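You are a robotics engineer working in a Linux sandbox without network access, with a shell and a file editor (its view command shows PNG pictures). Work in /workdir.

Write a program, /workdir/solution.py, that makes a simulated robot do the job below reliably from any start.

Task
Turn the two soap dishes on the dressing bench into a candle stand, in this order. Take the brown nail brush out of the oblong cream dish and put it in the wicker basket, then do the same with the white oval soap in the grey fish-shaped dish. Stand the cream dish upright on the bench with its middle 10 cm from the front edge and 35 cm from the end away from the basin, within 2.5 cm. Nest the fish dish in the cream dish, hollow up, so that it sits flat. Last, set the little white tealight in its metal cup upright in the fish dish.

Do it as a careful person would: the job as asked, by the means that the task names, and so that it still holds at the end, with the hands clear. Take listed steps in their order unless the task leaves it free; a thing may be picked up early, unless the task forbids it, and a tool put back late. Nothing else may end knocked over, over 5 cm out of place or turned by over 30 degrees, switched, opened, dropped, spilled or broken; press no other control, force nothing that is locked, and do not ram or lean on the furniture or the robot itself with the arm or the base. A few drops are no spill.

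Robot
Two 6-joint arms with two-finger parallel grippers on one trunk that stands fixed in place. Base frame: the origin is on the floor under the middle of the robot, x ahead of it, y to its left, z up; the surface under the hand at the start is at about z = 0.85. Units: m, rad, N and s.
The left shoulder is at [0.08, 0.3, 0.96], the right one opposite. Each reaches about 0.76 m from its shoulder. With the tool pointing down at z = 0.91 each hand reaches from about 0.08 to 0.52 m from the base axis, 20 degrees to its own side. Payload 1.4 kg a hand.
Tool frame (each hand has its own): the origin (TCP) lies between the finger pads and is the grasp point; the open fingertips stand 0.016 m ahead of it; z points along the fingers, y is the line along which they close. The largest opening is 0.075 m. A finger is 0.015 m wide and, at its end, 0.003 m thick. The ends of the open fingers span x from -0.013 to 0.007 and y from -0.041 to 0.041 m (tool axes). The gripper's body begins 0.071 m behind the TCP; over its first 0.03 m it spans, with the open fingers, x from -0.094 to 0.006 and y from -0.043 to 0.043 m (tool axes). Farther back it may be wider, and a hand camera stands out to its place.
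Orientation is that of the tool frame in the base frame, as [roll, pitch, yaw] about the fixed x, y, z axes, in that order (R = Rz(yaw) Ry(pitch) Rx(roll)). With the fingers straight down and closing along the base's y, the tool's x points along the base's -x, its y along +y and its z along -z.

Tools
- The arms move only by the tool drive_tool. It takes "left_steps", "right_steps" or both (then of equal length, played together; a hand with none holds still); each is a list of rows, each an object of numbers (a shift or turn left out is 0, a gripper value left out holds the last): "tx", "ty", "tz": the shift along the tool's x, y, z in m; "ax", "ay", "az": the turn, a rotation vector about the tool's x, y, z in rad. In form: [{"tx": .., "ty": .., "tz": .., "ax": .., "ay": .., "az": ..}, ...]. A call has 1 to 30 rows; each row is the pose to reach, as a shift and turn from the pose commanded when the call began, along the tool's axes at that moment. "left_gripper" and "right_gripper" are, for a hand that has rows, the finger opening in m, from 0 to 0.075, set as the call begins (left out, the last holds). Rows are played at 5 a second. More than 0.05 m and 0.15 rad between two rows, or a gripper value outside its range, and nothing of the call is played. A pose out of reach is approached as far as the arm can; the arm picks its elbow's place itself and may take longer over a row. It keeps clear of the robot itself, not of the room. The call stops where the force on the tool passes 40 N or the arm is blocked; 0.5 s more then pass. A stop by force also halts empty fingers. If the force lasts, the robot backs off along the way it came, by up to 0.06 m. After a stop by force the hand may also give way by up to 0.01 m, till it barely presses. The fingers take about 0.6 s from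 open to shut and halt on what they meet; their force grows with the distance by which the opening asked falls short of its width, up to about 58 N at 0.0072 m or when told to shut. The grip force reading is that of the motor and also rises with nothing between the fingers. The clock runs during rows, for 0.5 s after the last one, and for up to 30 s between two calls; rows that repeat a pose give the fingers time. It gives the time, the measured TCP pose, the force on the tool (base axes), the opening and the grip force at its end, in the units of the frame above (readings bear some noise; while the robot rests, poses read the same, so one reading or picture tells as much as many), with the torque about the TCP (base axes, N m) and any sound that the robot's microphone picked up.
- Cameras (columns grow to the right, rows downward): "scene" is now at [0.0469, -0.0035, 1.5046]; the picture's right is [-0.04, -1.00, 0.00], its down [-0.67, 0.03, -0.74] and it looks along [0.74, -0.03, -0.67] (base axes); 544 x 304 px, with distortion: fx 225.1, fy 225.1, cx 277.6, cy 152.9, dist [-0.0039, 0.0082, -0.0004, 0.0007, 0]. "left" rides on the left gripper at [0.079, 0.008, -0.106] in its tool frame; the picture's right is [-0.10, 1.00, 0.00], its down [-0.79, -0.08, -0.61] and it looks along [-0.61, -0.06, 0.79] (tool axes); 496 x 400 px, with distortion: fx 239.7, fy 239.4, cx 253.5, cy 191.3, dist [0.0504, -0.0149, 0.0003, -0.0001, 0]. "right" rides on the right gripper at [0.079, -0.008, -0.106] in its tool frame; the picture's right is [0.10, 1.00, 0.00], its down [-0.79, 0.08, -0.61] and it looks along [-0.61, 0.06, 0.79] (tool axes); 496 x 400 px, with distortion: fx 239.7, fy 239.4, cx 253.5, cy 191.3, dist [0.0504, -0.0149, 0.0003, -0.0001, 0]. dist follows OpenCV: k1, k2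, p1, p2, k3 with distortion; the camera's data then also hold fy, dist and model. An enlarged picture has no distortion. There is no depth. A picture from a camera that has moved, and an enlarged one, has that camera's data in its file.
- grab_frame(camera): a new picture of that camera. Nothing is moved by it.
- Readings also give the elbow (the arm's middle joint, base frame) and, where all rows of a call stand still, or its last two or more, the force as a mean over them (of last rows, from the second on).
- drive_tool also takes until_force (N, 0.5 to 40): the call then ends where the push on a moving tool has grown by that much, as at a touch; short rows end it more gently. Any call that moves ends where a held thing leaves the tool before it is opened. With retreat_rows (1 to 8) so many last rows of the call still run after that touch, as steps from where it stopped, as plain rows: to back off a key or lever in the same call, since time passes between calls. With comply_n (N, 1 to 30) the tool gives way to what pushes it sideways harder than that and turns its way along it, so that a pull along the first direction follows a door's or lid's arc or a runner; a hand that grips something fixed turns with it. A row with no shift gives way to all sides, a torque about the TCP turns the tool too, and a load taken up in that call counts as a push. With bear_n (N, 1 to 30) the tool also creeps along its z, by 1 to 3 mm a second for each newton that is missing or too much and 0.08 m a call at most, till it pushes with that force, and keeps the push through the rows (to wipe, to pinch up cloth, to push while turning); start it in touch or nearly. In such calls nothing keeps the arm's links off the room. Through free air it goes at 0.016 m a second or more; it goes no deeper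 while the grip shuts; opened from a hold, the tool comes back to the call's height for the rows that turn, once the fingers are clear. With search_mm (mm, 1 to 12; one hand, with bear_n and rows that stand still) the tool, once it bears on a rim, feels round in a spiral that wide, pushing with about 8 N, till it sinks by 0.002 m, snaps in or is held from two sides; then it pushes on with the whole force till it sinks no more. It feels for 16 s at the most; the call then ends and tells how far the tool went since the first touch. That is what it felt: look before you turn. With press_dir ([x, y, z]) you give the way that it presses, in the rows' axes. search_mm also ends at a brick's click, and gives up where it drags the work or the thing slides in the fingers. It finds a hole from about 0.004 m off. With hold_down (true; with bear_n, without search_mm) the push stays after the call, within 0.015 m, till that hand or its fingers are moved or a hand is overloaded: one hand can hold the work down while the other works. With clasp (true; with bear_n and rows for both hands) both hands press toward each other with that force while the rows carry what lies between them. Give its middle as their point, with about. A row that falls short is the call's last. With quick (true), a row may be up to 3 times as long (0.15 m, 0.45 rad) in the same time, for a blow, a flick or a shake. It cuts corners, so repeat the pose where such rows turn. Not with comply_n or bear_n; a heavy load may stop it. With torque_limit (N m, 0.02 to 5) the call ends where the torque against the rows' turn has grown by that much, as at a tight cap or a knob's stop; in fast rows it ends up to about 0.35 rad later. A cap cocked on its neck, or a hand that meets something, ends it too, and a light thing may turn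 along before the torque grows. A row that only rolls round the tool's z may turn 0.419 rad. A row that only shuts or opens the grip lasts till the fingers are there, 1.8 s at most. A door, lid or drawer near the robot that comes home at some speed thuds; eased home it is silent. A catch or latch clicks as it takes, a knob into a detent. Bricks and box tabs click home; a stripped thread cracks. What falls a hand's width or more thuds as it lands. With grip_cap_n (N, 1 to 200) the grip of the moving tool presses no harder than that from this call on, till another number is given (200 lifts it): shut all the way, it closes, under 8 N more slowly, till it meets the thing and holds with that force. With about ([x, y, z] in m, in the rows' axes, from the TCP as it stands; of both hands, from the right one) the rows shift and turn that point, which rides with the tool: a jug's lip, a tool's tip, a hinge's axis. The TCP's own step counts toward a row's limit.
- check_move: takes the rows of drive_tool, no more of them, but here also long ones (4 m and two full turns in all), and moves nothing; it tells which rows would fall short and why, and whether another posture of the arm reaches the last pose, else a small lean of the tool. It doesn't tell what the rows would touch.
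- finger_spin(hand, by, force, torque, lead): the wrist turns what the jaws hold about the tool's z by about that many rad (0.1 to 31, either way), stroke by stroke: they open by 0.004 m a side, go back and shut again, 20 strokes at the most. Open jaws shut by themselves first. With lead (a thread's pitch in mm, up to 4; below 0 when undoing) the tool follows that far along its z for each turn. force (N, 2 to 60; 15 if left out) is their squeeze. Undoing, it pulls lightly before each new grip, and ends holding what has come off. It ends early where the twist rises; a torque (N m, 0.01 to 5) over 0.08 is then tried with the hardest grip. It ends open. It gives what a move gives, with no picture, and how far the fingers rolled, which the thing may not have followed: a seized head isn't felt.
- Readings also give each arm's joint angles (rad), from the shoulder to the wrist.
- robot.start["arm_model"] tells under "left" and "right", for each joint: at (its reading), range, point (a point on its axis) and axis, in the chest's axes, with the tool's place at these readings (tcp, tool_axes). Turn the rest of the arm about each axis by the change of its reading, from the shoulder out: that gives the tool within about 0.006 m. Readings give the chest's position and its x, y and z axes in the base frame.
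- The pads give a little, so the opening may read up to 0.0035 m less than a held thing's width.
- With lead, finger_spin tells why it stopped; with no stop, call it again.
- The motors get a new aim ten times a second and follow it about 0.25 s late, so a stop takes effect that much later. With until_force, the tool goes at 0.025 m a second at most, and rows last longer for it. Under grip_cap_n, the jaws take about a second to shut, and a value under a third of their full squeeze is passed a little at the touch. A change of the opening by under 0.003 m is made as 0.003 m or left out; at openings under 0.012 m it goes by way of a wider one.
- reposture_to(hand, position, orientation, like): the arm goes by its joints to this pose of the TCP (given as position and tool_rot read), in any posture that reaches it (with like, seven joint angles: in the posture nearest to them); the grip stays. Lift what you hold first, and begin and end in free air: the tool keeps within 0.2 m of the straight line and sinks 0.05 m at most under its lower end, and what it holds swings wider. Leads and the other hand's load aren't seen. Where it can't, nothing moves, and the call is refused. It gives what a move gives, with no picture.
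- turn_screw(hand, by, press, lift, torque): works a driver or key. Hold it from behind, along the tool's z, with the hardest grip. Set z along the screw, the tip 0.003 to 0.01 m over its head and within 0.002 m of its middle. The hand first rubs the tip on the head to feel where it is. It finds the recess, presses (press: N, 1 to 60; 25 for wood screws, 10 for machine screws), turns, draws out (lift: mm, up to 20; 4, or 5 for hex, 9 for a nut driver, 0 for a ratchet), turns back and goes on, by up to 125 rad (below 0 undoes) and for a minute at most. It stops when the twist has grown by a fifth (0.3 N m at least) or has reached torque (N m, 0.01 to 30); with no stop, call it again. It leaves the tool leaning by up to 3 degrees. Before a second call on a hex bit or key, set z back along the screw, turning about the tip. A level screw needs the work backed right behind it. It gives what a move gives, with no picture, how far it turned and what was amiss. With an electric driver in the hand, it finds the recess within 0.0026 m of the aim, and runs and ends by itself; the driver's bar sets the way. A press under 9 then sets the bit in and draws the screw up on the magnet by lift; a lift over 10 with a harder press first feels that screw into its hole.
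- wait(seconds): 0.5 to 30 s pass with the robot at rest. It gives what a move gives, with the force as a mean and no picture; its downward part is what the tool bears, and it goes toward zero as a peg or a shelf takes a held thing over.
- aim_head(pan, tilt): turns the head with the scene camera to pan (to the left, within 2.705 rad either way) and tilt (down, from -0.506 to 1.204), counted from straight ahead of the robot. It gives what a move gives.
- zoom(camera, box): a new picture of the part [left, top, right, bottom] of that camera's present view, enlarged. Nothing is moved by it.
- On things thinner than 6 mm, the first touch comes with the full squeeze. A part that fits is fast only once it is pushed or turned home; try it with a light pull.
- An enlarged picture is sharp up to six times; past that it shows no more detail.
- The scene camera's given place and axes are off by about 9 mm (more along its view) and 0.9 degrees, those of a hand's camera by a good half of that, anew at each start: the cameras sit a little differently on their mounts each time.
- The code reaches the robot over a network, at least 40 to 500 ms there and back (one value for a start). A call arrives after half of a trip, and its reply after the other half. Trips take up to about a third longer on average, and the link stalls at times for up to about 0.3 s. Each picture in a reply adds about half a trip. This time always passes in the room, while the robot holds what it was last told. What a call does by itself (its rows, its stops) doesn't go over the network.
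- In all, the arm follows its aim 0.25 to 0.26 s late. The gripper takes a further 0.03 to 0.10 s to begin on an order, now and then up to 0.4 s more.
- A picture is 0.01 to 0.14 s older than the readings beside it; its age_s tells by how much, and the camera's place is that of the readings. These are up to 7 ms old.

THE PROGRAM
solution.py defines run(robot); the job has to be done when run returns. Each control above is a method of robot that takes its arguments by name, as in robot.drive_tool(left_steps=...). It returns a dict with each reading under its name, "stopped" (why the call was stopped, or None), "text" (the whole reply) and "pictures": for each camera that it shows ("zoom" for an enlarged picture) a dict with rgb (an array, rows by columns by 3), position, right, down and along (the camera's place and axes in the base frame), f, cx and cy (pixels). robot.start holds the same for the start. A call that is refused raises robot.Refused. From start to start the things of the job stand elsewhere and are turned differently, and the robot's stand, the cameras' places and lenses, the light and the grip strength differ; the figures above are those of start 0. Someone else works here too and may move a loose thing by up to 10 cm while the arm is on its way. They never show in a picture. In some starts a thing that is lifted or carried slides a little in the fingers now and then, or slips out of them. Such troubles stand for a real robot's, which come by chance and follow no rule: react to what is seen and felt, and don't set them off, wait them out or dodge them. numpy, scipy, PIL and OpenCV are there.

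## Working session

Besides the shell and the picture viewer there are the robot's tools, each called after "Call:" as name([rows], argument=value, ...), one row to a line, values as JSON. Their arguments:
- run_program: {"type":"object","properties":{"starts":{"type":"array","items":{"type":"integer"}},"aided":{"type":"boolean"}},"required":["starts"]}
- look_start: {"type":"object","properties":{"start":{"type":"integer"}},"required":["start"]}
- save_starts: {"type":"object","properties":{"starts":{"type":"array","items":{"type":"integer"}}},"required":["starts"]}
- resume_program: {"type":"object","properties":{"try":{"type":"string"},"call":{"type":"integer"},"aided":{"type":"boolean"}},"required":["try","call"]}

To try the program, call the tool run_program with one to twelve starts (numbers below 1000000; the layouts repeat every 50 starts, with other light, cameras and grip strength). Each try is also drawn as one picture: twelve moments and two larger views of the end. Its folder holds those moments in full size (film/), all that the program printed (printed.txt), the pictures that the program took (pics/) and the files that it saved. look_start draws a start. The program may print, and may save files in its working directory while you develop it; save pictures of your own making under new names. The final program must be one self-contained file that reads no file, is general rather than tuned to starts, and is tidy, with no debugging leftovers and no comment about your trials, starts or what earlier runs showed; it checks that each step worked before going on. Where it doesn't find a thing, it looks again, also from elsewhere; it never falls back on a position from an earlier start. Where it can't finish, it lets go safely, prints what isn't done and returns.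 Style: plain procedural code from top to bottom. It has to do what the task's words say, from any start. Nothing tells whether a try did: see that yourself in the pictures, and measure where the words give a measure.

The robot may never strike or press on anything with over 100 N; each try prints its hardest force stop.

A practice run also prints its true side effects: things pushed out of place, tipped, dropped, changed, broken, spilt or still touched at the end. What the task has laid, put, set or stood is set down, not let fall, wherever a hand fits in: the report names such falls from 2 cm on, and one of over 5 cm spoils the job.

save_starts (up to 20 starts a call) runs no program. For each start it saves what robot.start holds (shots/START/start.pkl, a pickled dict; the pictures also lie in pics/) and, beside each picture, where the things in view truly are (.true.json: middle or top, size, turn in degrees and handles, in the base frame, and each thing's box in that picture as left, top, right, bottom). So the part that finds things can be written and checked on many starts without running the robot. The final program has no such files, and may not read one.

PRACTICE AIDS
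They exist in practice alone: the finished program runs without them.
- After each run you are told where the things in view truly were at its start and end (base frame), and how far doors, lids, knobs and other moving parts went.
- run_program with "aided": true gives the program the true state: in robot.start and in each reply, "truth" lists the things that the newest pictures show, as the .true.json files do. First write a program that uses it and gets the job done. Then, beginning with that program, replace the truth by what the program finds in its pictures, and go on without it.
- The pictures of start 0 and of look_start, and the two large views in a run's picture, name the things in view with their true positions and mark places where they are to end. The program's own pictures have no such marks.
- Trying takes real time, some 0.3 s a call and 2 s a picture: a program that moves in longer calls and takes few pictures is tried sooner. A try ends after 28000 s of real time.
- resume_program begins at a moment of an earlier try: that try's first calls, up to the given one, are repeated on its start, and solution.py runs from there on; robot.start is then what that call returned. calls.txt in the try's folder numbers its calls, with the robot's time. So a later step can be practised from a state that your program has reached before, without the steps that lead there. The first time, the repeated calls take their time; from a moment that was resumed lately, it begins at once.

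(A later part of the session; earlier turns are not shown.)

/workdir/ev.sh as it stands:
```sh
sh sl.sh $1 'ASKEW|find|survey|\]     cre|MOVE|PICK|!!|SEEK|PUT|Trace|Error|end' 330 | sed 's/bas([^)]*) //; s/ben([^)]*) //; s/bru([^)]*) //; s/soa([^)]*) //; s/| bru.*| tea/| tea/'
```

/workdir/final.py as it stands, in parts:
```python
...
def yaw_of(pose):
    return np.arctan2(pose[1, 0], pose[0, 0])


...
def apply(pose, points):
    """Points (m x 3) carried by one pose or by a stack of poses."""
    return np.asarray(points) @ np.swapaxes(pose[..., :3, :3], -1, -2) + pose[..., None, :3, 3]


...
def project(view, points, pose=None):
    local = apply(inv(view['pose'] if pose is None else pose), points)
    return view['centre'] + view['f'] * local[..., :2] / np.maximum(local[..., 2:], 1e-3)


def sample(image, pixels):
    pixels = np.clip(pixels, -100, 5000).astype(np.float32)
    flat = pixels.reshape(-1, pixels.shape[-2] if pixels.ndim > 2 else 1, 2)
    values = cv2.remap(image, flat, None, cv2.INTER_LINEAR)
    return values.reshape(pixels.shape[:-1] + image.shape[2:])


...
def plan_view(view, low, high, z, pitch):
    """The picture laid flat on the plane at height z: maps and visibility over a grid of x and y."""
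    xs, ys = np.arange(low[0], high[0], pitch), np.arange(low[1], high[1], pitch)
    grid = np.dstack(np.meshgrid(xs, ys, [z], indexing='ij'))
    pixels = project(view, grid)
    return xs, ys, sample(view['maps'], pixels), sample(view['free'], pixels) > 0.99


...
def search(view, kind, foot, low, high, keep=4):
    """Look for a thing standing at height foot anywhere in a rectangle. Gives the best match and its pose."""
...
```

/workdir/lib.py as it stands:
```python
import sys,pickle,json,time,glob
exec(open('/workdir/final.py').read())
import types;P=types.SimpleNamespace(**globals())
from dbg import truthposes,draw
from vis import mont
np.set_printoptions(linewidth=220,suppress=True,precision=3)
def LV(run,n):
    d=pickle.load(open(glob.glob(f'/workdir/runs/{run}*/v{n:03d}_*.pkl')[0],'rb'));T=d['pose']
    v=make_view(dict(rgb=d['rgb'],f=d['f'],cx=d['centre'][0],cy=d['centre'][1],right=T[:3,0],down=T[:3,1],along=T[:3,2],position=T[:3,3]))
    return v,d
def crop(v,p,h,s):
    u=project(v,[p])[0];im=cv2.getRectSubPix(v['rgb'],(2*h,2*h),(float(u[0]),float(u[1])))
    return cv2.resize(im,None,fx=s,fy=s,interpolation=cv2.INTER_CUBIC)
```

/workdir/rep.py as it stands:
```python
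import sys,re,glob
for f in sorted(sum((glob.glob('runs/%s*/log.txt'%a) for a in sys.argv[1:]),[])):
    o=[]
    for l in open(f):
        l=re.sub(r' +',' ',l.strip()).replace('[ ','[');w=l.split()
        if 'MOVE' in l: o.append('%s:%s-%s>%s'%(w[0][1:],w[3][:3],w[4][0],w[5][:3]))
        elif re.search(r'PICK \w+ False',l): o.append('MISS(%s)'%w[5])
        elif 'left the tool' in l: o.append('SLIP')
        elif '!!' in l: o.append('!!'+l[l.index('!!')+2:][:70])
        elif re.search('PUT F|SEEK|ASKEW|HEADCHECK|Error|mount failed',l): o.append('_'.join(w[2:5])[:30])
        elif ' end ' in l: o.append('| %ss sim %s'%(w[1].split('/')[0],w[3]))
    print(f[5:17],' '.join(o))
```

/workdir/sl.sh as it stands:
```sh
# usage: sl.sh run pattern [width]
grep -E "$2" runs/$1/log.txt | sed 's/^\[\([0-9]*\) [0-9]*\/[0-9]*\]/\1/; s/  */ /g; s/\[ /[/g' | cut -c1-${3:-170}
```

Call:
run_program(starts=[500,501,503,507,508,509,512,514,515,516,521,522])

```text
start 500: the program ran to its end; ended at 411 s after 190 calls; force stops 0; side effects: none; picture: runs/040_start500/film.png
truly, at the start (base frame, m): worn nail brush middle [0.51, -0.08, 0.876], turned 180.0 degrees; guest basket top [0.7, 0.06, 0.858], turned -90.0 degrees; guest soap middle [0.51, 0.2, 0.871], turned -180.0 degrees; soap dish middle [0.51, -0.08, 0.862], turned 180.0 degrees; dressing bench top top [0.79, -0.36, 0.85], turned -180.0 degrees; fish soap dish middle [0.499, 0.2, 0.865], turned 180.0 degrees; soap dish top [0.51, -0.08, 0.86], turned 180.0 degrees; tealight middle [0.523, -0.244, 0.858], turned 121.0 degrees; spa dish top [0.51, 0.2, 0.854], turned 180.0 degrees; bench top left drawer middle [0.624, 0.171, 0.634], slid to 0.0 (shut 0.0, open 0.43); guest basket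 middle [0.7, 0.06, 0.9], turned -90.0 degrees; comb middle [0.79, -0.49, 0.852], turned 174.0 degrees; face cloth middle [0.839, -0.266, 0.853], its own corners [[0.997, -0.111, 0.853], [0.695, -0.108, 0.853], [0.687, -0.412, 0.853], [0.989, -0.414, 0.853]], 100% lying open; linen cupboard left door middle [0.434, -0.205, 0.449], turned to 0.0 degrees (shut 0.0, open 100.0)
truly, at the end (base frame, m): worn nail brush middle [0.68, 0.101, 0.871], turned 180.0 degrees; guest basket top [0.7, 0.06, 0.858], turned -90.0 degrees; guest soap middle [0.715, -0.002, 0.875], turned -170.0 degrees; soap dish middle [0.499, 0.06, 0.862], turned 180.0 degrees; dressing bench top top [0.79, -0.36, 0.85], turned -180.0 degrees; fish soap dish middle [0.488, 0.059, 0.88], turned 179.0 degrees; soap dish top [0.499, 0.06, 0.86], turned 180.0 degrees; tealight middle [0.5, 0.062, 0.877], turned -164.0 degrees; spa dish top [0.499, 0.059, 0.869], turned 179.0 degrees
truly, parts that move: bench top left drawer slides from 0 (shut) to 430 (open) mm: 0 at the start, 0 to 0 on the way, 0 at the end; linen cupboard left door turns from 0 (shut) to 100 (open) degrees: 0 at the start, 0 to 0 on the way, 0 at the end; towel warmer switch turns from -7 (shut) to 7 (open) degrees: -7 at the start, -7 to -7 on the way, -7 at the end; towel warmer door turns from 0 (shut) to 110 (open) degrees: 0 at the start, 0 to 0 on the way, 0 at the end

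start 501: the program ran to its end; ended at 351 s after 183 calls; force stops 0; side effects: guest soap was let fall 2 cm into its place; picture: runs/040_start501/film.png
truly, at the start (base frame, m): worn nail brush middle [0.51, -0.03, 0.876], turned 180.0 degrees; guest basket top [0.7, 0.11, 0.858], turned -90.0 degrees; guest soap middle [0.51, 0.25, 0.871], turned -180.0 degrees; soap dish middle [0.51, -0.03, 0.862], turned 180.0 degrees; dressing bench top top [0.79, -0.31, 0.85], turned -180.0 degrees; fish soap dish middle [0.499, 0.25, 0.865], turned 180.0 degrees; soap dish top [0.51, -0.03, 0.86], turned 180.0 degrees; tealight middle [0.573, -0.164, 0.858], turned -85.0 degrees; spa dish top [0.51, 0.25, 0.854], turned 180.0 degrees; bench top left drawer middle [0.624, 0.221, 0.634], slid to 0.0 (shut 0.0, open 0.43); guest basket middle [0.7, 0.11, 0.9], turned -90.0 degrees; mouthwash bottle middle [0.53, -0.35, 0.572], turned -90.0 degrees; comb middle [0.79, -0.44, 0.852], turned 174.0 degrees
truly, at the end (base frame, m): worn nail brush middle [0.678, 0.162, 0.871], turned 179.0 degrees; guest basket top [0.7, 0.11, 0.858], turned -90.0 degrees; guest soap middle [0.741, 0.064, 0.875], turned 115.0 degrees; soap dish middle [0.504, 0.113, 0.862], turned 180.0 degrees; dressing bench top top [0.79, -0.31, 0.85], turned -180.0 degrees; fish soap dish middle [0.494, 0.114, 0.88], turned -180.0 degrees; soap dish top [0.504, 0.113, 0.86], turned 180.0 degrees; tealight middle [0.502, 0.114, 0.877], turned -27.0 degrees; spa dish top [0.504, 0.114, 0.869], turned -180.0 degrees
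truly, parts that move: bench top left drawer slides from 0 (shut) to 430 (open) mm: 0 at the start, 0 to 0 on the way, 0 at the end; towel warmer switch turns from -7 (shut) to 7 (open) degrees: -7 at the start, -7 to -7 on the way, -7 at the end; towel warmer door turns from 0 (shut) to 110 (open) degrees: 0 at the start, 0 to 0 on the way, 0 at the end; linen cupboard left door turns from 0 (shut) to 100 (open) degrees: 0 at the start, 0 to 0 on the way, 0 at the end

start 503: the program ran to its end; ended at 360 s after 189 calls; force stops 0; side effects: none; picture: runs/040_start503/film.png
truly, at the start (base frame, m): worn nail brush middle [0.46, -0.08, 0.876], turned 180.0 degrees; guest basket top [0.677, 0.124, 0.858], turned 89.0 degrees; guest soap middle [0.46, 0.2, 0.871], turned -180.0 degrees; soap dish middle [0.46, -0.08, 0.862], turned 180.0 degrees; dressing bench top top [0.74, -0.36, 0.85], turned -180.0 degrees; fish soap dish middle [0.449, 0.2, 0.865], turned 180.0 degrees; soap dish top [0.46, -0.08, 0.86], turned 180.0 degrees; tealight middle [0.635, -0.068, 0.858], turned -48.0 degrees; spa dish top [0.46, 0.2, 0.854], turned 180.0 degrees; guest basket middle [0.677, 0.124, 0.9], turned 89.0 degrees; bench top left drawer middle [0.574, 0.171, 0.634], slid to 0.0 (shut 0.0, open 0.43); comb middle [0.74, -0.49, 0.852], turned 174.0 degrees; face cloth middle [0.789, -0.266, 0.853], its own corners [[0.947, -0.111, 0.853], [0.645, -0.108, 0.853], [0.637, -0.412, 0.853], [0.939, -0.414, 0.853]], 100% lying open; hairbrush middle [0.75, -0.591, 0.87], turned -168.0 degrees; linen cupboard left door middle [0.384, -0.205, 0.449], turned to 0.0 degrees (shut 0.0, open 100.0)
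truly, at the end (base frame, m): worn nail brush middle [0.662, 0.19, 0.871], turned 178.0 degrees; guest basket top [0.677, 0.124, 0.858], turned 89.0 degrees; guest soap middle [0.666, 0.081, 0.875], turned -173.0 degrees; soap dish middle [0.452, 0.061, 0.862], turned 180.0 degrees; dressing bench top top [0.74, -0.36, 0.85], turned -180.0 degrees; fish soap dish middle [0.441, 0.061, 0.88], turned -179.0 degrees; soap dish top [0.452, 0.061, 0.86], turned 180.0 degrees; tealight middle [0.447, 0.061, 0.877], turned -27.0 degrees; spa dish top [0.452, 0.061, 0.869], turned -179.0 degrees; towel warmer switch middle [0.478, 0.63, 0.834], turned to -7.0 degrees (shut -7.0, open 7.0); towel warmer door middle [0.477, 0.779, 0.999], turned to 0.0 degrees (shut 0.0, open 110.0)
truly, parts that move: bench top left drawer slides from 0 (shut) to 430 (open) mm: 0 at the start, 0 to 0 on the way, 0 at the end; linen cupboard left door turns from 0 (shut) to 100 (open) degrees: 0 at the start, 0 to 0 on the way, 0 at the end; towel warmer door turns from 0 (shut) to 110 (open) degrees: 0 at the start, 0 to 0 on the way, 0 at the end; towel warmer switch turns from -7 (shut) to 7 (open) degrees: -7 at the start, -7 to -7 on the way, -7 at the end

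start 507: the program ran to its end; ended at 482 s after 231 calls; force stops 0; side effects: none; picture: runs/040_start507/film.png
truly, at the start (base frame, m): worn nail brush middle [0.46, -0.03, 0.876], turned 180.0 degrees; guest basket top [0.692, 0.108, 0.858], turned -91.0 degrees; guest soap middle [0.46, 0.25, 0.871], turned -180.0 degrees; soap dish middle [0.46, -0.03, 0.862], turned 180.0 degrees; dressing bench top top [0.74, -0.31, 0.85], turned -180.0 degrees; fish soap dish middle [0.449, 0.25, 0.865], turned 180.0 degrees; soap dish top [0.46, -0.03, 0.86], turned 180.0 degrees; tealight middle [0.424, -0.148, 0.858], turned -129.0 degrees; spa dish top [0.46, 0.25, 0.854], turned 180.0 degrees; comb middle [0.74, -0.44, 0.852], turned 174.0 degrees; bench top left drawer middle [0.574, 0.221, 0.634], slid to 0.0 (shut 0.0, open 0.43); face cloth middle [0.789, -0.216, 0.853], its own corners [[0.947, -0.061, 0.853], [0.645, -0.058, 0.853], [0.637, -0.362, 0.853], [0.939, -0.364, 0.853]], 100% lying open; hairbrush middle [0.75, -0.541, 0.87], turned -168.0 degrees; guest basket middle [0.692, 0.108, 0.9], turned -91.0 degrees
truly, at the end (base frame, m): worn nail brush middle [0.67, 0.18, 0.871], turned 180.0 degrees; guest basket top [0.692, 0.108, 0.858], turned -91.0 degrees; guest soap middle [0.737, 0.072, 0.875], turned 111.0 degrees; soap dish middle [0.45, 0.11, 0.862], turned -180.0 degrees; dressing bench top top [0.74, -0.31, 0.85], turned -180.0 degrees; fish soap dish middle [0.44, 0.109, 0.879], turned -179.0 degrees; soap dish top [0.45, 0.11, 0.86], turned -180.0 degrees; tealight middle [0.451, 0.105, 0.878], turned -170.0 degrees; spa dish top [0.451, 0.109, 0.869], turned -179.0 degrees
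truly, parts that move: bench top left drawer slides from 0 (shut) to 430 (open) mm: 0 at the start, 0 to 0 on the way, 0 at the end; towel warmer switch turns from -7 (shut) to 7 (open) degrees: -7 at the start, -7 to -7 on the way, -7 at the end; towel warmer door turns from 0 (shut) to 110 (open) degrees: 0 at the start, 0 to 0 on the way, 0 at the end; linen cupboard left door turns from 0 (shut) to 100 (open) degrees: 0 at the start, 0 to 0 on the way, 0 at the end

start 508: the program ran to its end; ended at 358 s after 175 calls; force stops 0; side effects: none; picture: runs/040_start508/film.png
truly, at the start (base frame, m): worn nail brush middle [0.51, -0.08, 0.876], turned 180.0 degrees; guest basket top [0.7, 0.06, 0.858], turned -90.0 degrees; guest soap middle [0.51, 0.2, 0.871], turned -180.0 degrees; soap dish middle [0.51, -0.08, 0.862], turned 180.0 degrees; dressing bench top top [0.79, -0.36, 0.85], turned -180.0 degrees; fish soap dish middle [0.499, 0.2, 0.865], turned 180.0 degrees; soap dish top [0.51, -0.08, 0.86], turned 180.0 degrees; tealight middle [0.528, -0.283, 0.858], turned 124.0 degrees; spa dish top [0.51, 0.2, 0.854], turned 180.0 degrees; bench top left drawer middle [0.624, 0.171, 0.634], slid to 0.0 (shut 0.0, open 0.43); guest basket middle [0.7, 0.06, 0.9], turned -90.0 degrees; comb middle [0.79, -0.49, 0.852], turned 174.0 degrees; face cloth middle [0.839, -0.266, 0.853], its own corners [[0.997, -0.111, 0.853], [0.695, -0.108, 0.853], [0.687, -0.412, 0.853], [0.989, -0.414, 0.853]], 100% lying open; linen cupboard left door middle [0.434, -0.205, 0.449], turned to 0.0 degrees (shut 0.0, open 100.0)
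truly, at the end (base frame, m): worn nail brush middle [0.681, 0.1, 0.871], turned -178.0 degrees; guest basket top [0.7, 0.06, 0.858], turned -90.0 degrees; guest soap middle [0.707, 0.0, 0.875], turned -177.0 degrees; soap dish middle [0.501, 0.061, 0.862], turned 180.0 degrees; dressing bench top top [0.79, -0.36, 0.85], turned -180.0 degrees; fish soap dish middle [0.49, 0.062, 0.88], turned 180.0 degrees; soap dish top [0.501, 0.061, 0.86], turned 180.0 degrees; tealight middle [0.499, 0.065, 0.877], turned -159.0 degrees; spa dish top [0.501, 0.062, 0.869], turned 180.0 degrees; towel warmer switch middle [0.528, 0.63, 0.834], turned to -7.0 degrees (shut -7.0, open 7.0)
truly, parts that move: bench top left drawer slides from 0 (shut) to 430 (open) mm: 0 at the start, 0 to 0 on the way, 0 at the end; linen cupboard left door turns from 0 (shut) to 100 (open) degrees: 0 at the start, 0 to 0 on the way, 0 at the end; towel warmer switch turns from -7 (shut) to 7 (open) degrees: -7 at the start, -7 to -7 on the way, -7 at the end; towel warmer door turns from 0 (shut) to 110 (open) degrees: 0 at the start, 0 to 0 on the way, 0 at the end

start 509: the program ran to its end; ended at 417 s after 174 calls; force stops 0; side effects: none; picture: runs/040_start509/film.png
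truly, at the start (base frame, m): worn nail brush middle [0.46, -0.03, 0.876], turned 180.0 degrees; guest basket top [0.65, 0.11, 0.858], turned -90.0 degrees; guest soap middle [0.46, 0.25, 0.871], turned -180.0 degrees; soap dish middle [0.46, -0.03, 0.862], turned 180.0 degrees; dressing bench top top [0.74, -0.31, 0.85], turned -180.0 degrees; fish soap dish middle [0.449, 0.25, 0.865], turned 180.0 degrees; soap dish top [0.46, -0.03, 0.86], turned 180.0 degrees; tealight middle [0.458, -0.117, 0.858], turned -162.0 degrees; spa dish top [0.46, 0.25, 0.854], turned 180.0 degrees; comb middle [0.74, -0.44, 0.852], turned 174.0 degrees; bench top left drawer middle [0.574, 0.221, 0.634], slid to 0.0 (shut 0.0, open 0.43); guest basket middle [0.65, 0.11, 0.9], turned -90.0 degrees; face cloth middle [0.789, -0.216, 0.853], its own corners [[0.947, -0.061, 0.853], [0.645, -0.058, 0.853], [0.637, -0.362, 0.853], [0.939, -0.364, 0.853]], 100% lying open; hairbrush middle [0.75, -0.541, 0.87], turned -168.0 degrees
truly, at the end (base frame, m): worn nail brush middle [0.635, 0.155, 0.871], turned -179.0 degrees; guest basket top [0.65, 0.11, 0.858], turned -90.0 degrees; guest soap middle [0.633, 0.053, 0.875], turned -178.0 degrees; soap dish middle [0.448, 0.111, 0.862], turned -179.0 degrees; dressing bench top top [0.74, -0.31, 0.85], turned -180.0 degrees; fish soap dish middle [0.437, 0.111, 0.88], turned -179.0 degrees; soap dish top [0.448, 0.111, 0.86], turned -179.0 degrees; tealight middle [0.449, 0.106, 0.878], turned 151.0 degrees; spa dish top [0.448, 0.111, 0.869], turned -179.0 degrees; towel warmer switch middle [0.478, 0.68, 0.834], turned to -7.0 degrees (shut -7.0, open 7.0)
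truly, parts that move: bench top left drawer slides from 0 (shut) to 430 (open) mm: 0 at the start, 0 to 0 on the way, 0 at the end; towel warmer switch turns from -7 (shut) to 7 (open) degrees: -7 at the start, -7 to -7 on the way, -7 at the end; towel warmer door turns from 0 (shut) to 110 (open) degrees: 0 at the start, 0 to 0 on the way, 0 at the end; linen cupboard left door turns from 0 (shut) to 100 (open) degrees: 0 at the start, 0 to 0 on the way, 0 at the end

start 512: the program ran to its end; ended at 507 s after 275 calls; force stops 0; side effects: none; picture: runs/040_start512/film.png
truly, at the start (base frame, m): worn nail brush middle [0.51, -0.13, 0.876], turned 180.0 degrees; guest basket top [0.7, 0.01, 0.858], turned -90.0 degrees; guest soap middle [0.51, 0.15, 0.871], turned -180.0 degrees; soap dish middle [0.51, -0.13, 0.862], turned 180.0 degrees; dressing bench top top [0.79, -0.41, 0.85], turned -180.0 degrees; fish soap dish middle [0.499, 0.15, 0.865], turned 180.0 degrees; soap dish top [0.51, -0.13, 0.86], turned 180.0 degrees; tealight middle [0.596, -0.321, 0.858], turned -68.0 degrees; spa dish top [0.51, 0.15, 0.854], turned 180.0 degrees; bench top left drawer middle [0.624, 0.121, 0.634], slid to 0.0 (shut 0.0, open 0.43); guest basket middle [0.7, 0.01, 0.9], turned -90.0 degrees; linen cupboard left door middle [0.434, -0.255, 0.449], turned to 0.0 degrees (shut 0.0, open 100.0); face cloth middle [0.839, -0.316, 0.853], its own corners [[0.997, -0.161, 0.853], [0.695, -0.158, 0.853], [0.687, -0.462, 0.853], [0.989, -0.464, 0.853]], 100% lying open
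truly, at the end (base frame, m): worn nail brush middle [0.69, -0.011, 0.871], turned 176.0 degrees; guest basket top [0.7, 0.01, 0.858], turned -90.0 degrees; guest soap middle [0.702, 0.06, 0.875], turned -171.0 degrees; soap dish middle [0.498, 0.009, 0.862], turned 179.0 degrees; dressing bench top top [0.79, -0.41, 0.85], turned -180.0 degrees; fish soap dish middle [0.487, 0.01, 0.88], turned 180.0 degrees; soap dish top [0.498, 0.009, 0.86], turned 179.0 degrees; tealight middle [0.497, 0.012, 0.877], turned -17.0 degrees; spa dish top [0.498, 0.009, 0.869], turned 180.0 degrees; towel warmer switch middle [0.528, 0.58, 0.834], turned to -7.0 degrees (shut -7.0, open 7.0); towel warmer door middle [0.527, 0.729, 0.999], turned to 0.0 degrees (shut 0.0, open 110.0)
truly, parts that move: bench top left drawer slides from 0 (shut) to 430 (open) mm: 0 at the start, 0 to 0 on the way, 0 at the end; linen cupboard left door turns from 0 (shut) to 100 (open) degrees: 0 at the start, 0 to 0 on the way, 0 at the end; towel warmer door turns from 0 (shut) to 110 (open) degrees: 0 at the start, 0 to 0 on the way, 0 at the end; towel warmer switch turns from -7 (shut) to 7 (open) degrees: -7 at the start, -7 to -7 on the way, -7 at the end

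start 514: the program ran to its end; ended at 400 s after 171 calls; force stops 0; side effects: none; picture: runs/040_start514/film.png
truly, at the start (base frame, m): worn nail brush middle [0.41, -0.08, 0.876], turned 180.0 degrees; guest basket top [0.612, 0.088, 0.858], turned -92.0 degrees; guest soap middle [0.41, 0.2, 0.871], turned -180.0 degrees; soap dish middle [0.41, -0.08, 0.862], turned 180.0 degrees; dressing bench top top [0.69, -0.36, 0.85], turned -180.0 degrees; fish soap dish middle [0.399, 0.2, 0.865], turned 180.0 degrees; soap dish top [0.41, -0.08, 0.86], turned 180.0 degrees; tealight middle [0.416, -0.196, 0.858], turned -112.0 degrees; spa dish top [0.41, 0.2, 0.854], turned 180.0 degrees; guest basket middle [0.612, 0.088, 0.9], turned -92.0 degrees; bench top left drawer middle [0.524, 0.171, 0.634], slid to 0.0 (shut 0.0, open 0.43); face cloth middle [0.739, -0.266, 0.853], its own corners [[0.897, -0.111, 0.853], [0.595, -0.108, 0.853], [0.587, -0.412, 0.853], [0.889, -0.414, 0.853]], 100% lying open; comb middle [0.69, -0.49, 0.852], turned 174.0 degrees; hairbrush middle [0.7, -0.591, 0.87], turned -168.0 degrees
truly, at the end (base frame, m): worn nail brush middle [0.606, 0.15, 0.871], turned 177.0 degrees; guest basket top [0.612, 0.088, 0.858], turned -92.0 degrees; guest soap middle [0.588, 0.053, 0.875], turned 178.0 degrees; soap dish middle [0.398, 0.06, 0.862], turned 179.0 degrees; dressing bench top top [0.69, -0.36, 0.85], turned -180.0 degrees; fish soap dish middle [0.388, 0.059, 0.88], turned 179.0 degrees; soap dish top [0.398, 0.06, 0.86], turned 179.0 degrees; tealight middle [0.397, 0.063, 0.877], turned -38.0 degrees; spa dish top [0.398, 0.058, 0.869], turned 179.0 degrees; towel warmer door middle [0.427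, 0.779, 0.999], turned to 0.0 degrees (shut 0.0, open 110.0)
truly, parts that move: bench top left drawer slides from 0 (shut) to 430 (open) mm: 0 at the start, 0 to 0 on the way, 0 at the end; towel warmer door turns from 0 (shut) to 110 (open) degrees: 0 at the start, 0 to 0 on the way, 0 at the end; towel warmer switch turns from -7 (shut) to 7 (open) degrees: -7 at the start, -7 to -7 on the way, -7 at the end; linen cupboard left door turns from 0 (shut) to 100 (open) degrees: 0 at the start, 0 to 0 on the way, 0 at the end

start 515: the program ran to its end; ended at 817 s after 349 calls; force stops 0; side effects: none; picture: runs/040_start515/film.png
truly, at the start (base frame, m): worn nail brush middle [0.51, -0.08, 0.876], turned 180.0 degrees; guest basket top [0.7, 0.06, 0.858], turned -90.0 degrees; guest soap middle [0.51, 0.2, 0.871], turned -180.0 degrees; soap dish middle [0.51, -0.08, 0.862], turned 180.0 degrees; dressing bench top top [0.79, -0.36, 0.85], turned -180.0 degrees; fish soap dish middle [0.499, 0.2, 0.865], turned 180.0 degrees; soap dish top [0.51, -0.08, 0.86], turned 180.0 degrees; tealight middle [0.638, -0.267, 0.858], turned -26.0 degrees; spa dish top [0.51, 0.2, 0.854], turned 180.0 degrees; towel warmer switch middle [0.528, 0.63, 0.834], turned to -7.0 degrees (shut -7.0, open 7.0); bench top left drawer middle [0.624, 0.171, 0.634], slid to 0.0 (shut 0.0, open 0.43); guest basket middle [0.7, 0.06, 0.9], turned -90.0 degrees; comb middle [0.79, -0.49, 0.852], turned 174.0 degrees; face cloth middle [0.839, -0.266, 0.853], its own corners [[0.997, -0.111, 0.853], [0.695, -0.108, 0.853], [0.687, -0.412, 0.853], [0.989, -0.414, 0.853]], 100% lying open; linen cupboard left door middle [0.434, -0.205, 0.449], turned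 to 0.0 degrees (shut 0.0, open 100.0)
truly, at the end (base frame, m): worn nail brush middle [0.683, 0.106, 0.871], turned -178.0 degrees; guest basket top [0.7, 0.06, 0.858], turned -90.0 degrees; guest soap middle [0.707, -0.001, 0.875], turned 179.0 degrees; soap dish middle [0.497, 0.067, 0.862], turned 176.0 degrees; dressing bench top top [0.79, -0.36, 0.85], turned -180.0 degrees; fish soap dish middle [0.487, 0.067, 0.879], turned 177.0 degrees; soap dish top [0.497, 0.067, 0.86], turned 176.0 degrees; tealight middle [0.496, 0.063, 0.877], turned 57.0 degrees; spa dish top [0.498, 0.066, 0.869], turned 177.0 degrees; towel warmer switch middle [0.528, 0.63, 0.834], turned to -7.0 degrees (shut -7.0, open 7.0)
truly, parts that move: towel warmer switch turns from -7 (shut) to 7 (open) degrees: -7 at the start, -7 to -7 on the way, -7 at the end; bench top left drawer slides from 0 (shut) to 430 (open) mm: 0 at the start, 0 to 0 on the way, 0 at the end; linen cupboard left door turns from 0 (shut) to 100 (open) degrees: 0 at the start, 0 to 0 on the way, 0 at the end; towel warmer door turns from 0 (shut) to 110 (open) degrees: 0 at the start, 0 to 0 on the way, 0 at the end

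start 516: the program ran to its end; ended at 409 s after 183 calls; force stops 0; side effects: none; picture: runs/040_start516/film.png
truly, at the start (base frame, m): worn nail brush middle [0.46, -0.03, 0.876], turned 180.0 degrees; guest basket top [0.65, 0.11, 0.858], turned -90.0 degrees; guest soap middle [0.46, 0.25, 0.871], turned -180.0 degrees; soap dish middle [0.46, -0.03, 0.862], turned 180.0 degrees; dressing bench top top [0.74, -0.31, 0.85], turned -180.0 degrees; fish soap dish middle [0.449, 0.25, 0.865], turned 180.0 degrees; soap dish top [0.46, -0.03, 0.86], turned 180.0 degrees; tealight middle [0.463, -0.209, 0.858], turned 125.0 degrees; spa dish top [0.46, 0.25, 0.854], turned 180.0 degrees; comb middle [0.74, -0.44, 0.852], turned 174.0 degrees; bench top left drawer middle [0.574, 0.221, 0.634], slid to 0.0 (shut 0.0, open 0.43); guest basket middle [0.65, 0.11, 0.9], turned -90.0 degrees; face cloth middle [0.789, -0.216, 0.853], its own corners [[0.947, -0.061, 0.853], [0.645, -0.058, 0.853], [0.637, -0.362, 0.853], [0.939, -0.364, 0.853]], 100% lying open; hairbrush middle [0.75, -0.541, 0.87], turned -168.0 degrees
truly, at the end (base frame, m): worn nail brush middle [0.634, 0.177, 0.871], turned 179.0 degrees; guest basket top [0.65, 0.11, 0.858], turned -90.0 degrees; guest soap middle [0.633, 0.068, 0.875], turned -174.0 degrees; soap dish middle [0.44, 0.129, 0.862], turned 178.0 degrees; dressing bench top top [0.74, -0.31, 0.85], turned -180.0 degrees; fish soap dish middle [0.429, 0.129, 0.88], turned 179.0 degrees; soap dish top [0.44, 0.129, 0.86], turned 178.0 degrees; tealight middle [0.439, 0.133, 0.877], turned -164.0 degrees; spa dish top [0.44, 0.128, 0.869], turned 179.0 degrees
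truly, parts that move: bench top left drawer slides from 0 (shut) to 430 (open) mm: 0 at the start, 0 to 0 on the way, 0 at the end; towel warmer switch turns from -7 (shut) to 7 (open) degrees: -7 at the start, -7 to -7 on the way, -7 at the end; towel warmer door turns from 0 (shut) to 110 (open) degrees: 0 at the start, 0 to 0 on the way, 0 at the end; linen cupboard left door turns from 0 (shut) to 100 (open) degrees: 0 at the start, 0 to 0 on the way, 0 at the end

start 521: the program ran to its end; ended at 484 s after 250 calls; force stops 0; side effects: none; picture: runs/040_start521/film.png
truly, at the start (base frame, m): worn nail brush middle [0.46, -0.13, 0.876], turned 180.0 degrees; guest basket top [0.65, 0.01, 0.858], turned -90.0 degrees; guest soap middle [0.46, 0.15, 0.871], turned -180.0 degrees; soap dish middle [0.46, -0.13, 0.862], turned 180.0 degrees; fish soap dish middle [0.449, 0.15, 0.865], turned 180.0 degrees; soap dish top [0.46, -0.13, 0.86], turned 180.0 degrees; tealight middle [0.552, -0.358, 0.858], turned -75.0 degrees; spa dish top [0.46, 0.15, 0.854], turned 180.0 degrees; bench top left drawer middle [0.574, 0.121, 0.634], slid to 0.0 (shut 0.0, open 0.43); guest basket middle [0.65, 0.01, 0.9], turned -90.0 degrees; face cloth middle [0.789, -0.316, 0.853], its own corners [[0.947, -0.161, 0.853], [0.645, -0.158, 0.853], [0.637, -0.462, 0.853], [0.939, -0.464, 0.853]], 100% lying open; comb middle [0.74, -0.54, 0.852], turned 174.0 degrees; linen cupboard left door middle [0.384, -0.255, 0.449], turned to 0.0 degrees (shut 0.0, open 100.0); towel warmer door middle [0.477, 0.729, 0.999], turned to 0.0 degrees (shut 0.0, open 110.0)
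truly, at the end (base frame, m): worn nail brush middle [0.637, -0.037, 0.871], turned 179.0 degrees; guest basket top [0.65, 0.01, 0.858], turned -90.0 degrees; guest soap middle [0.633, 0.062, 0.875], turned -176.0 degrees; soap dish middle [0.45, 0.012, 0.862], turned 176.0 degrees; dressing bench top top [0.74, -0.41, 0.85], turned -180.0 degrees; fish soap dish middle [0.439, 0.012, 0.88], turned 177.0 degrees; soap dish top [0.45, 0.012, 0.86], turned 176.0 degrees; tealight middle [0.447, 0.016, 0.877], turned 20.0 degrees; spa dish top [0.449, 0.012, 0.869], turned 177.0 degrees; towel warmer switch middle [0.478, 0.58, 0.834], turned to -7.0 degrees (shut -7.0, open 7.0); towel warmer door middle [0.477, 0.729, 0.999], turned to 0.0 degrees (shut 0.0, open 110.0)
truly, parts that move: bench top left drawer slides from 0 (shut) to 430 (open) mm: 0 at the start, 0 to 0 on the way, 0 at the end; linen cupboard left door turns from 0 (shut) to 100 (open) degrees: 0 at the start, 0 to 0 on the way, 0 at the end; towel warmer door turns from 0 (shut) to 110 (open) degrees: 0 at the start, 0 to 0 on the way, 0 at the end; towel warmer switch turns from -7 (shut) to 7 (open) degrees: -7 at the start, -7 to -7 on the way, -7 at the end

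start 522: the program ran to its end; ended at 387 s after 203 calls; force stops 0; side effects: none; picture: runs/040_start522/film.png
truly, at the start (base frame, m): worn nail brush middle [0.41, -0.03, 0.876], turned 180.0 degrees; guest basket top [0.649, 0.099, 0.858], turned 90.0 degrees; guest soap middle [0.41, 0.25, 0.871], turned -180.0 degrees; soap dish middle [0.41, -0.03, 0.862], turned 180.0 degrees; dressing bench top top [0.69, -0.31, 0.85], turned -180.0 degrees; fish soap dish middle [0.399, 0.25, 0.865], turned 180.0 degrees; soap dish top [0.41, -0.03, 0.86], turned 180.0 degrees; tealight middle [0.531, -0.22, 0.858], turned -159.0 degrees; spa dish top [0.41, 0.25, 0.854], turned 180.0 degrees; bench top left drawer middle [0.524, 0.221, 0.634], slid to 0.0 (shut 0.0, open 0.43); face cloth middle [0.739, -0.216, 0.853], its own corners [[0.897, -0.061, 0.853], [0.595, -0.058, 0.853], [0.587, -0.362, 0.853], [0.889, -0.364, 0.853]], 100% lying open; hairbrush middle [0.7, -0.541, 0.87], turned -168.0 degrees; guest basket middle [0.649, 0.099, 0.9], turned 90.0 degrees; lid middle [0.65, -0.66, 0.898], turned -90.0 degrees
truly, at the end (base frame, m): worn nail brush middle [0.675, 0.083, 0.871], turned 100.0 degrees; guest basket top [0.649, 0.099, 0.858], turned 90.0 degrees; guest soap middle [0.666, 0.175, 0.875], turned 86.0 degrees; soap dish middle [0.401, 0.111, 0.862], turned 180.0 degrees; dressing bench top top [0.69, -0.31, 0.85], turned -180.0 degrees; fish soap dish middle [0.391, 0.113, 0.88], turned 179.0 degrees; soap dish top [0.401, 0.111, 0.86], turned 180.0 degrees; tealight middle [0.403, 0.115, 0.877], turned -80.0 degrees; spa dish top [0.402, 0.113, 0.869], turned 179.0 degrees
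truly, parts that move: bench top left drawer slides from 0 (shut) to 430 (open) mm: 0 at the start, 0 to 0 on the way, 0 at the end; towel warmer door turns from 0 (shut) to 110 (open) degrees: 0 at the start, 0 to 0 on the way, 0 at the end; towel warmer switch turns from -7 (shut) to 7 (open) degrees: -7 at the start, -7 to -7 on the way, -7 at the end; linen cupboard left door turns from 0 (shut) to 100 (open) degrees: 0 at the start, 0 to 0 on the way, 0 at the end
```

```bash
cd /workdir; python3 rep.py 040; sh ev.sh 040_start516 | cut -c1-260; echo; sh ev.sh 040_start515 | cut -c1-220
```

```text
040_start500 9:bru-l>bas 44:soa-l>bas 78:cre-r>ben 106:fis-l>cre 162:tea-r>fis | 409s sim 859s
040_start501 9:bru-l>bas 44:soa-l>bas 78:cre-r>ben 107:fis-l>cre 154:tea-r>fis | 350s sim 748s
040_start503 9:bru-l>bas 44:soa-l>bas 75:cre-r>ben 102:fis-l>cre 159:tea-r>fis | 359s sim 722s
040_start507 9:bru-l>bas 40:soa-l>bas 74:cre-l>ben 108:fis-l>cre 153:fis-l>cre 201:tea-l>fis | 481s sim 1005s
040_start508 9:bru-l>bas 40:soa-l>bas 70:cre-r>ben 97:fis-l>cre 145:tea-r>fis | 356s sim 734s
040_start509 9:bru-l>bas 40:soa-l>bas 70:cre-l>ben 100:fis-l>cre 144:tea-l>fis | 413s sim 834s
040_start512 9:bru-r>bas 38:soa-l>bas 69:cre-r>ben 95:fis-l>cre 142:fis-l>cre 225:tea-r>fis SLIP PUT_FAILED_0.0021 247:tea-r>fis | 506s sim 1049s
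040_start514 9:bru-l>bas 41:soa-l>bas 71:cre-r>ben 97:fis-l>cre 143:tea-r>fis | 396s sim 782s
040_start515 9:bru-l>bas 41:soa-l>bas 72:cre-r>ben 101:fis-l>cre 158:tea-r>fis ASKEW_tealight_True 191:tea-r>ben ASKEW_tealight_True ASKEW_tealight_True 228:fis-l>cre 276:fis-l>cre 322:tea-r>fis | 813s sim 1590s
040_start516 9:bru-l>bas 39:soa-l>bas 69:cre-r>ben 98:fis-l>cre 156:tea-r>fis | 406s sim 816s
040_start521 9:bru-r>bas 40:soa-l>bas 74:cre-r>ben 99:fis-l>cre 171:fis-l>cre 221:tea-r>fis | 483s sim 1022s
040_start522 9:bru-l>bas 41:soa-l>bas 73:cre-r>ben 99:fis-l>cre 172:tea-r>fis | 386s sim 842s
9 survey cre(463.4 -35.2 850.0 y-0) fis(466.5 254.2 850.0 y-1) tea(466.9 -218.8 850.0 y-0)
9 MOVE brush left basket [0.0, 0.0] 0.99
18 PICK brush True 0.0353
39 survey cre(472.9 -30.9 850.0 y-0) fis(477.1 256.1 850.0 y-1) tea(475.9 -212.1 850.0 y-0) bru(657.7 173.5 859.5 y-2)
39 MOVE soap left basket [0.0, 0.0] 2.88
49 PICK soap True 0.045
69 survey cre(472.8 -30.9 850.0 y-0) fis(477.2 255.6 850.0 y-1) tea(475.9 -212.1 850.0 y-0) soa(648.5 69.9 858.0 y0)
69 MOVE cream right bench [0.1, -0.35] 0.16
78 PICK cream True 0.0034
98 survey fis(477.0 255.8 850.0 y-1) tea(475.9 -212.1 850.0 y-0) cre(455.0 131.8 850.0 y-2)
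98 MOVE fish left cream [0.0, 0.0] 0.33
108 PICK fish True 0.0034
156 survey tea(476.0 -212.1 850.0 y-0) cre(454.2 130.6 850.0 y-3) fis(455.3 133.3 865.1 y-2 l2.8)
156 MOVE tealight right fish [0.0, 0.0] 0.79
165 PICK tealight True 0.037
183 survey cre(454.1 130.7 850.0 y-3) fis(456.0 133.5 865.1 y-3 l3.4) tea(456.5 136.6 869.1 y72)
183 end 816s real cpu 66 MB 210

9 survey cre(513.7 -76.5 850.0 y-0) fis(514.7 208.1 850.0 y0) tea(643.9 -265.8 850.0 y-0)
9 MOVE brush left basket [0.0, 0.0] 1.30
20 PICK brush True 0.0353
41 survey cre(497.9 -78.3 850.0 y-1) fis(499.2 198.4 850.0 y0) tea(626.2 -266.5 850.0 y-0) bru(677.6 104.2 859.5 y-1)
41 MOVE soap left basket [0.0, 0.0] 2.59
51 PICK soap True 0.045
72 survey cre(497.9 -78.3 850.0 y-1) fis(498.8 198.3 850.0 y-0) tea(626.2 -266.5 850.0 y-0) soa(687.1 1.6 858.0 y16)
72 MOVE cream right bench [0.1, -0.35] 0.15
81 PICK cream True 0.0034
101 survey fis(498.9 198.3 850.0 y-0) tea(626.2 -266.5 850.0 y-0) cre(489.6 62.2 850.0 y-1)
101 MOVE fish left cream [0.0, 0.0] 0.44
111 PICK fish True 0.0034
158 survey tea(626.2 -266.5 850.0 y-0) cre(490.2 61.0 850.0 y-4) fis(490.1 60.4 864.3 y-6 l1.1)
158 MOVE tealight right fish [0.0, 0.0] 0.90
164 ASKEW tealight True 0.79 (626.6 -267.4 850.4 y-1 l25.6)
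171 PICK tealight True 0.037
191 survey cre(489.9 62.2 850.0 y-1) fis(490.2 61.0 864.2 y-4 l6.5) tea(491.6 70.5 868.3 y71)
191 MOVE tealight right bench [0.1, -0.53] 0.85
198 find tealight False 0.62 
198 ASKEW tealight True 0.85 (490.9 62.5 870.9 y70 l8.4)
204 ASKEW tealight True 0.81 (490.6 63.1 871.4 y70 l8.1)
211 PICK tealight True 0.037
228 survey cre(489.9 62.2 850.0 y-1) fis(490.1 61.0 864.3 y-4 l6.4) tea(495.9 -117.3 850.0 y17)
228 MOVE fish left cream [1.1482716637167823e-06, 0.0] 0.44
239 PICK fish True 0.0034
276 survey cre(488.2 64.9 850.0 y-4) tea(495.9 -117.3 850.0 y17) fis(481.3 65.2 864.1 y-3 l5.5)
276 MOVE fish left cream [0.00024114827166371678, 0.0] 0.10
287 PICK fish True 0.0034
322 survey cre(486.8 65.3 850.0 y-5) tea(495.9 -117.3 850.0 y17) fis(486.5 64.7 864.4 y-5 l1.2)
322 MOVE tealight right fish [0.0, 0.0] 0.24
331 PICK tealight True 0.0372
349 survey cre(486.9 65.2 850.0 y-5) fis(486.7 64.6 864.4 y-5 l0.8) tea(485.5 62.3 868.4 y78)
349 end 1590s real cpu 130 MB 211
```

```bash
cd /workdir; export OMP_NUM_THREADS=1 OPENBLAS_NUM_THREADS=1; grep survey runs/040_start516/log.txt | cut -c1-250 | head -3; cat > t38.py <<'E'
from lib import *
v,d=LV('040_start516',39)
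xs,ys,maps,free=plan_view(v,(0.25,0.15),(0.8,0.65),0.848,0.001)
grid=np.dstack(np.meshgrid(xs,ys,[0.848],indexing='ij'))
im=sample(v['rgb'],project(v,grid))
B=d['world']['bench'];print(B[:3,3],np.degrees(yaw_of(B)))
im2=im.copy()
def px(p): return (int((p[1]-0.15)*1000),int((p[0]-0.25)*1000))
cv2.line(im2,px(B[:3,3]),px(apply(B,[[0.4,0,0]])[0]),(255,0,0),1);cv2.line(im2,px(B[:3,3]),px(apply(B,[[0,-0.4,0]])[0]),(255,0,0),1)
out=np.hstack([im[::-1,::-1],im2[::-1,::-1]])
full=cv2.resize(v['rgb'],(1000,528))
cv2.imwrite('o.png',np.vstack([out,full])[...,::-1])
E
python3 t38.py
```

```text
[9 12/33] survey bas(663.3 102.7 850.0 y90) cre(463.4 -35.2 850.0 y-0) fis(466.5 254.2 850.0 y-1) bru(468.8 -35.1 861.5 y1) soa(471.5 257.5 854.0 y-6) tea(466.9 -218.8 850.0 y-0)
[39 89/180] survey bas(675.4 106.1 850.0 y89) cre(472.9 -30.9 850.0 y-0) fis(477.1 256.1 850.0 y-1) soa(482.6 259.1 854.0 y-7) tea(475.9 -212.1 850.0 y-0) ben(368.1 477.0 850.0 y-1) bru(657.7 173.5 859.5 y-2)
[69 158/289] survey bas(675.3 106.2 850.0 y89) cre(472.8 -30.9 850.0 y-0) fis(477.2 255.6 850.0 y-1) tea(475.9 -212.1 850.0 y-0) ben(368.1 477.0 850.0 y-1) bru(657.7 173.5 859.5 y-2) soa(648.5 69.9 858.0 y0)
[0.368 0.477 0.85 ] -0.687516354639105
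```

View /workdir/o.png

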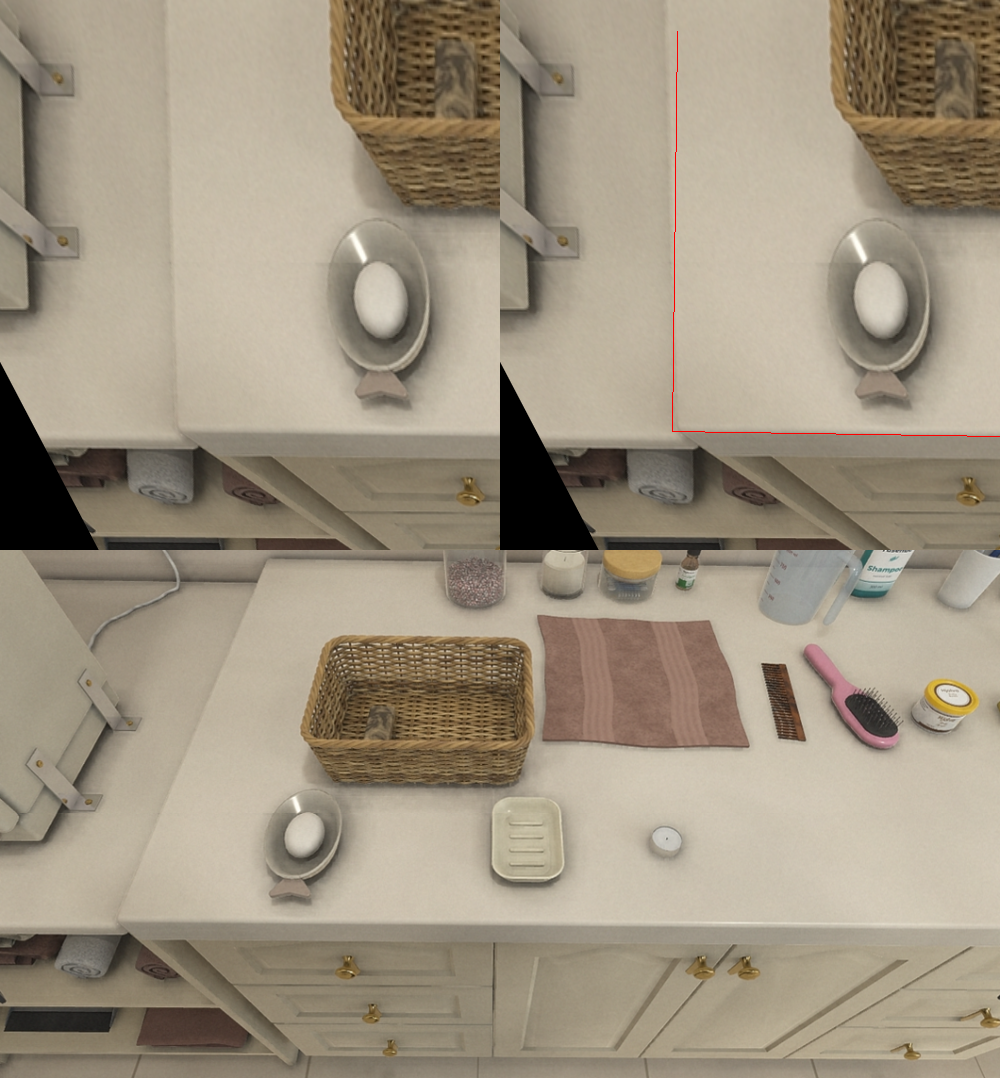

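```bash
cd /workdir; export OMP_NUM_THREADS=1 OPENBLAS_NUM_THREADS=1; cat > t39.py <<'E'
import glob,re,numpy as np
for run in sorted(glob.glob('runs/0[234]*')):
    try: L=[l for l in open(run+'/log.txt') if ' survey ' in l]
    except: continue
    if len(L)<2 or not L[0].startswith('[9 '): continue
    out=[]
    for l in L[:2]:
        c=re.search(r'cre\((\S+) (\S+)',l);f=re.search(r'fis\((\S+) (\S+)',l)
        out.append(np.hypot(float(c[1])-float(f[1]),float(c[2])-float(f[2]))-280 if c and f else np.nan)
    print(run[5:],np.round(out,1),end=' | ')
E
python3 t39.py
```

```text
021_start101 [-7.9 -1. ] | 021_start105 [-1.5 -0.1] | 021_start108 [-4.9 -1.1] | 021_start112 [ 1.6 -0.9] | 022_start122 [ 1.  -0.8] | 022_start137 [-5.3 -0.8] | 022_start155 [-3.3 -1.9] | 022_start158 [nan nan] | 026_start302 [-3.6 -1.7] | 026_start309 [ 1.5 -1.1] | 026_start316 [ 0.7 -2.2] | 026_start323 [-1.8 -0.8] | 027_start330 [ 4.2 -3.3] | 027_start337 [ 1.  -1.3] | 027_start344 [ 2.7 -1.9] | 027_start351 [-9.  -2.1] | 027_start358 [ 0.1 -0.2] | 027_start365 [ 1.8 -1.3] | 027_start372 [ 1.2 -0.3] | 027_start379 [ 6.3 -2.5] | 028_start309 [ 1.5 -1.1] | 028_start323 [-1.9 -1.5] | 028_start379 [ 6.4 -1.7] | 029_start323 [-1.7 -1.2] | 029_start330 [ 5.1 -4. ] | 029_start337 [ 1.  -1.7] | 029_start358 [ 0.1 -1.2] | 031_start323 [-1.8 -0.9] | 031_start330 [ 4.9 -2.3] | 031_start337 [ 0.9 -0.8] | 031_start358 [ 0.1 -1.5] | 033_start323 [-1.7 -1.3] | 033_start330 [ 4.8 -3.1] | 033_start337 [ 1.  -0.7] | 033_start358 [ 0.2 -1.2] | 036_start402 [ 0.2 -3.2] | 036_start404 [-4.  -0.3] | 036_start405 [-1.8 -1.2] | 036_start406 [ 0.6 -0.5] | 036_start410 [ 3.4 -1.1] | 036_start411 [-3.6 -0.7] | 036_start413 [-2.7  0.8] | 036_start417 [-7.1 -0.8] | 036_start418 [ 0.7 -0.9] | 036_start419 [ 0.7 -1.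 ] | 036_start420 [-2.3 -0.6] | 036_start424 [-0.3 -0.7] | 037_start425 [ 3.4 -2.8] | 037_start426 [-1.8 -0.7] | 037_start427 [ 0.2 -1.9] | 037_start428 [ 1.4 -1. ] | 037_start429 [-1.4 -1.2] | 037_start431 [-11.    0.3] | 037_start432 [ 1.4 -0.3] | 037_start433 [-1.2 -1.5] | 037_start434 [-3.6 -0.7] | 037_start435 [-3.3 -3.8] | 037_start436 [ 1.3 -1.6] | 037_start438 [-7.5  0.9] | 040_start500 [-2.8 -1.5] | 040_start501 [-1.1 -1.7] | 040_start503 [ 2.9 -0.8] | 040_start507 [-4.5 -2.1] | 040_start508 [-3.3 -0.5] | 040_start509 [-2.6 -2. ] | 040_start512 [ 1.4 -0.9] | 040_start514 [-2.7 -1.8] | 040_start515 [ 4.6 -3.3] | 040_start516 [9.4 7. ] | 040_start521 [-0.6 -0.3] | 040_start522 [-5.5 -1.4] | 
```

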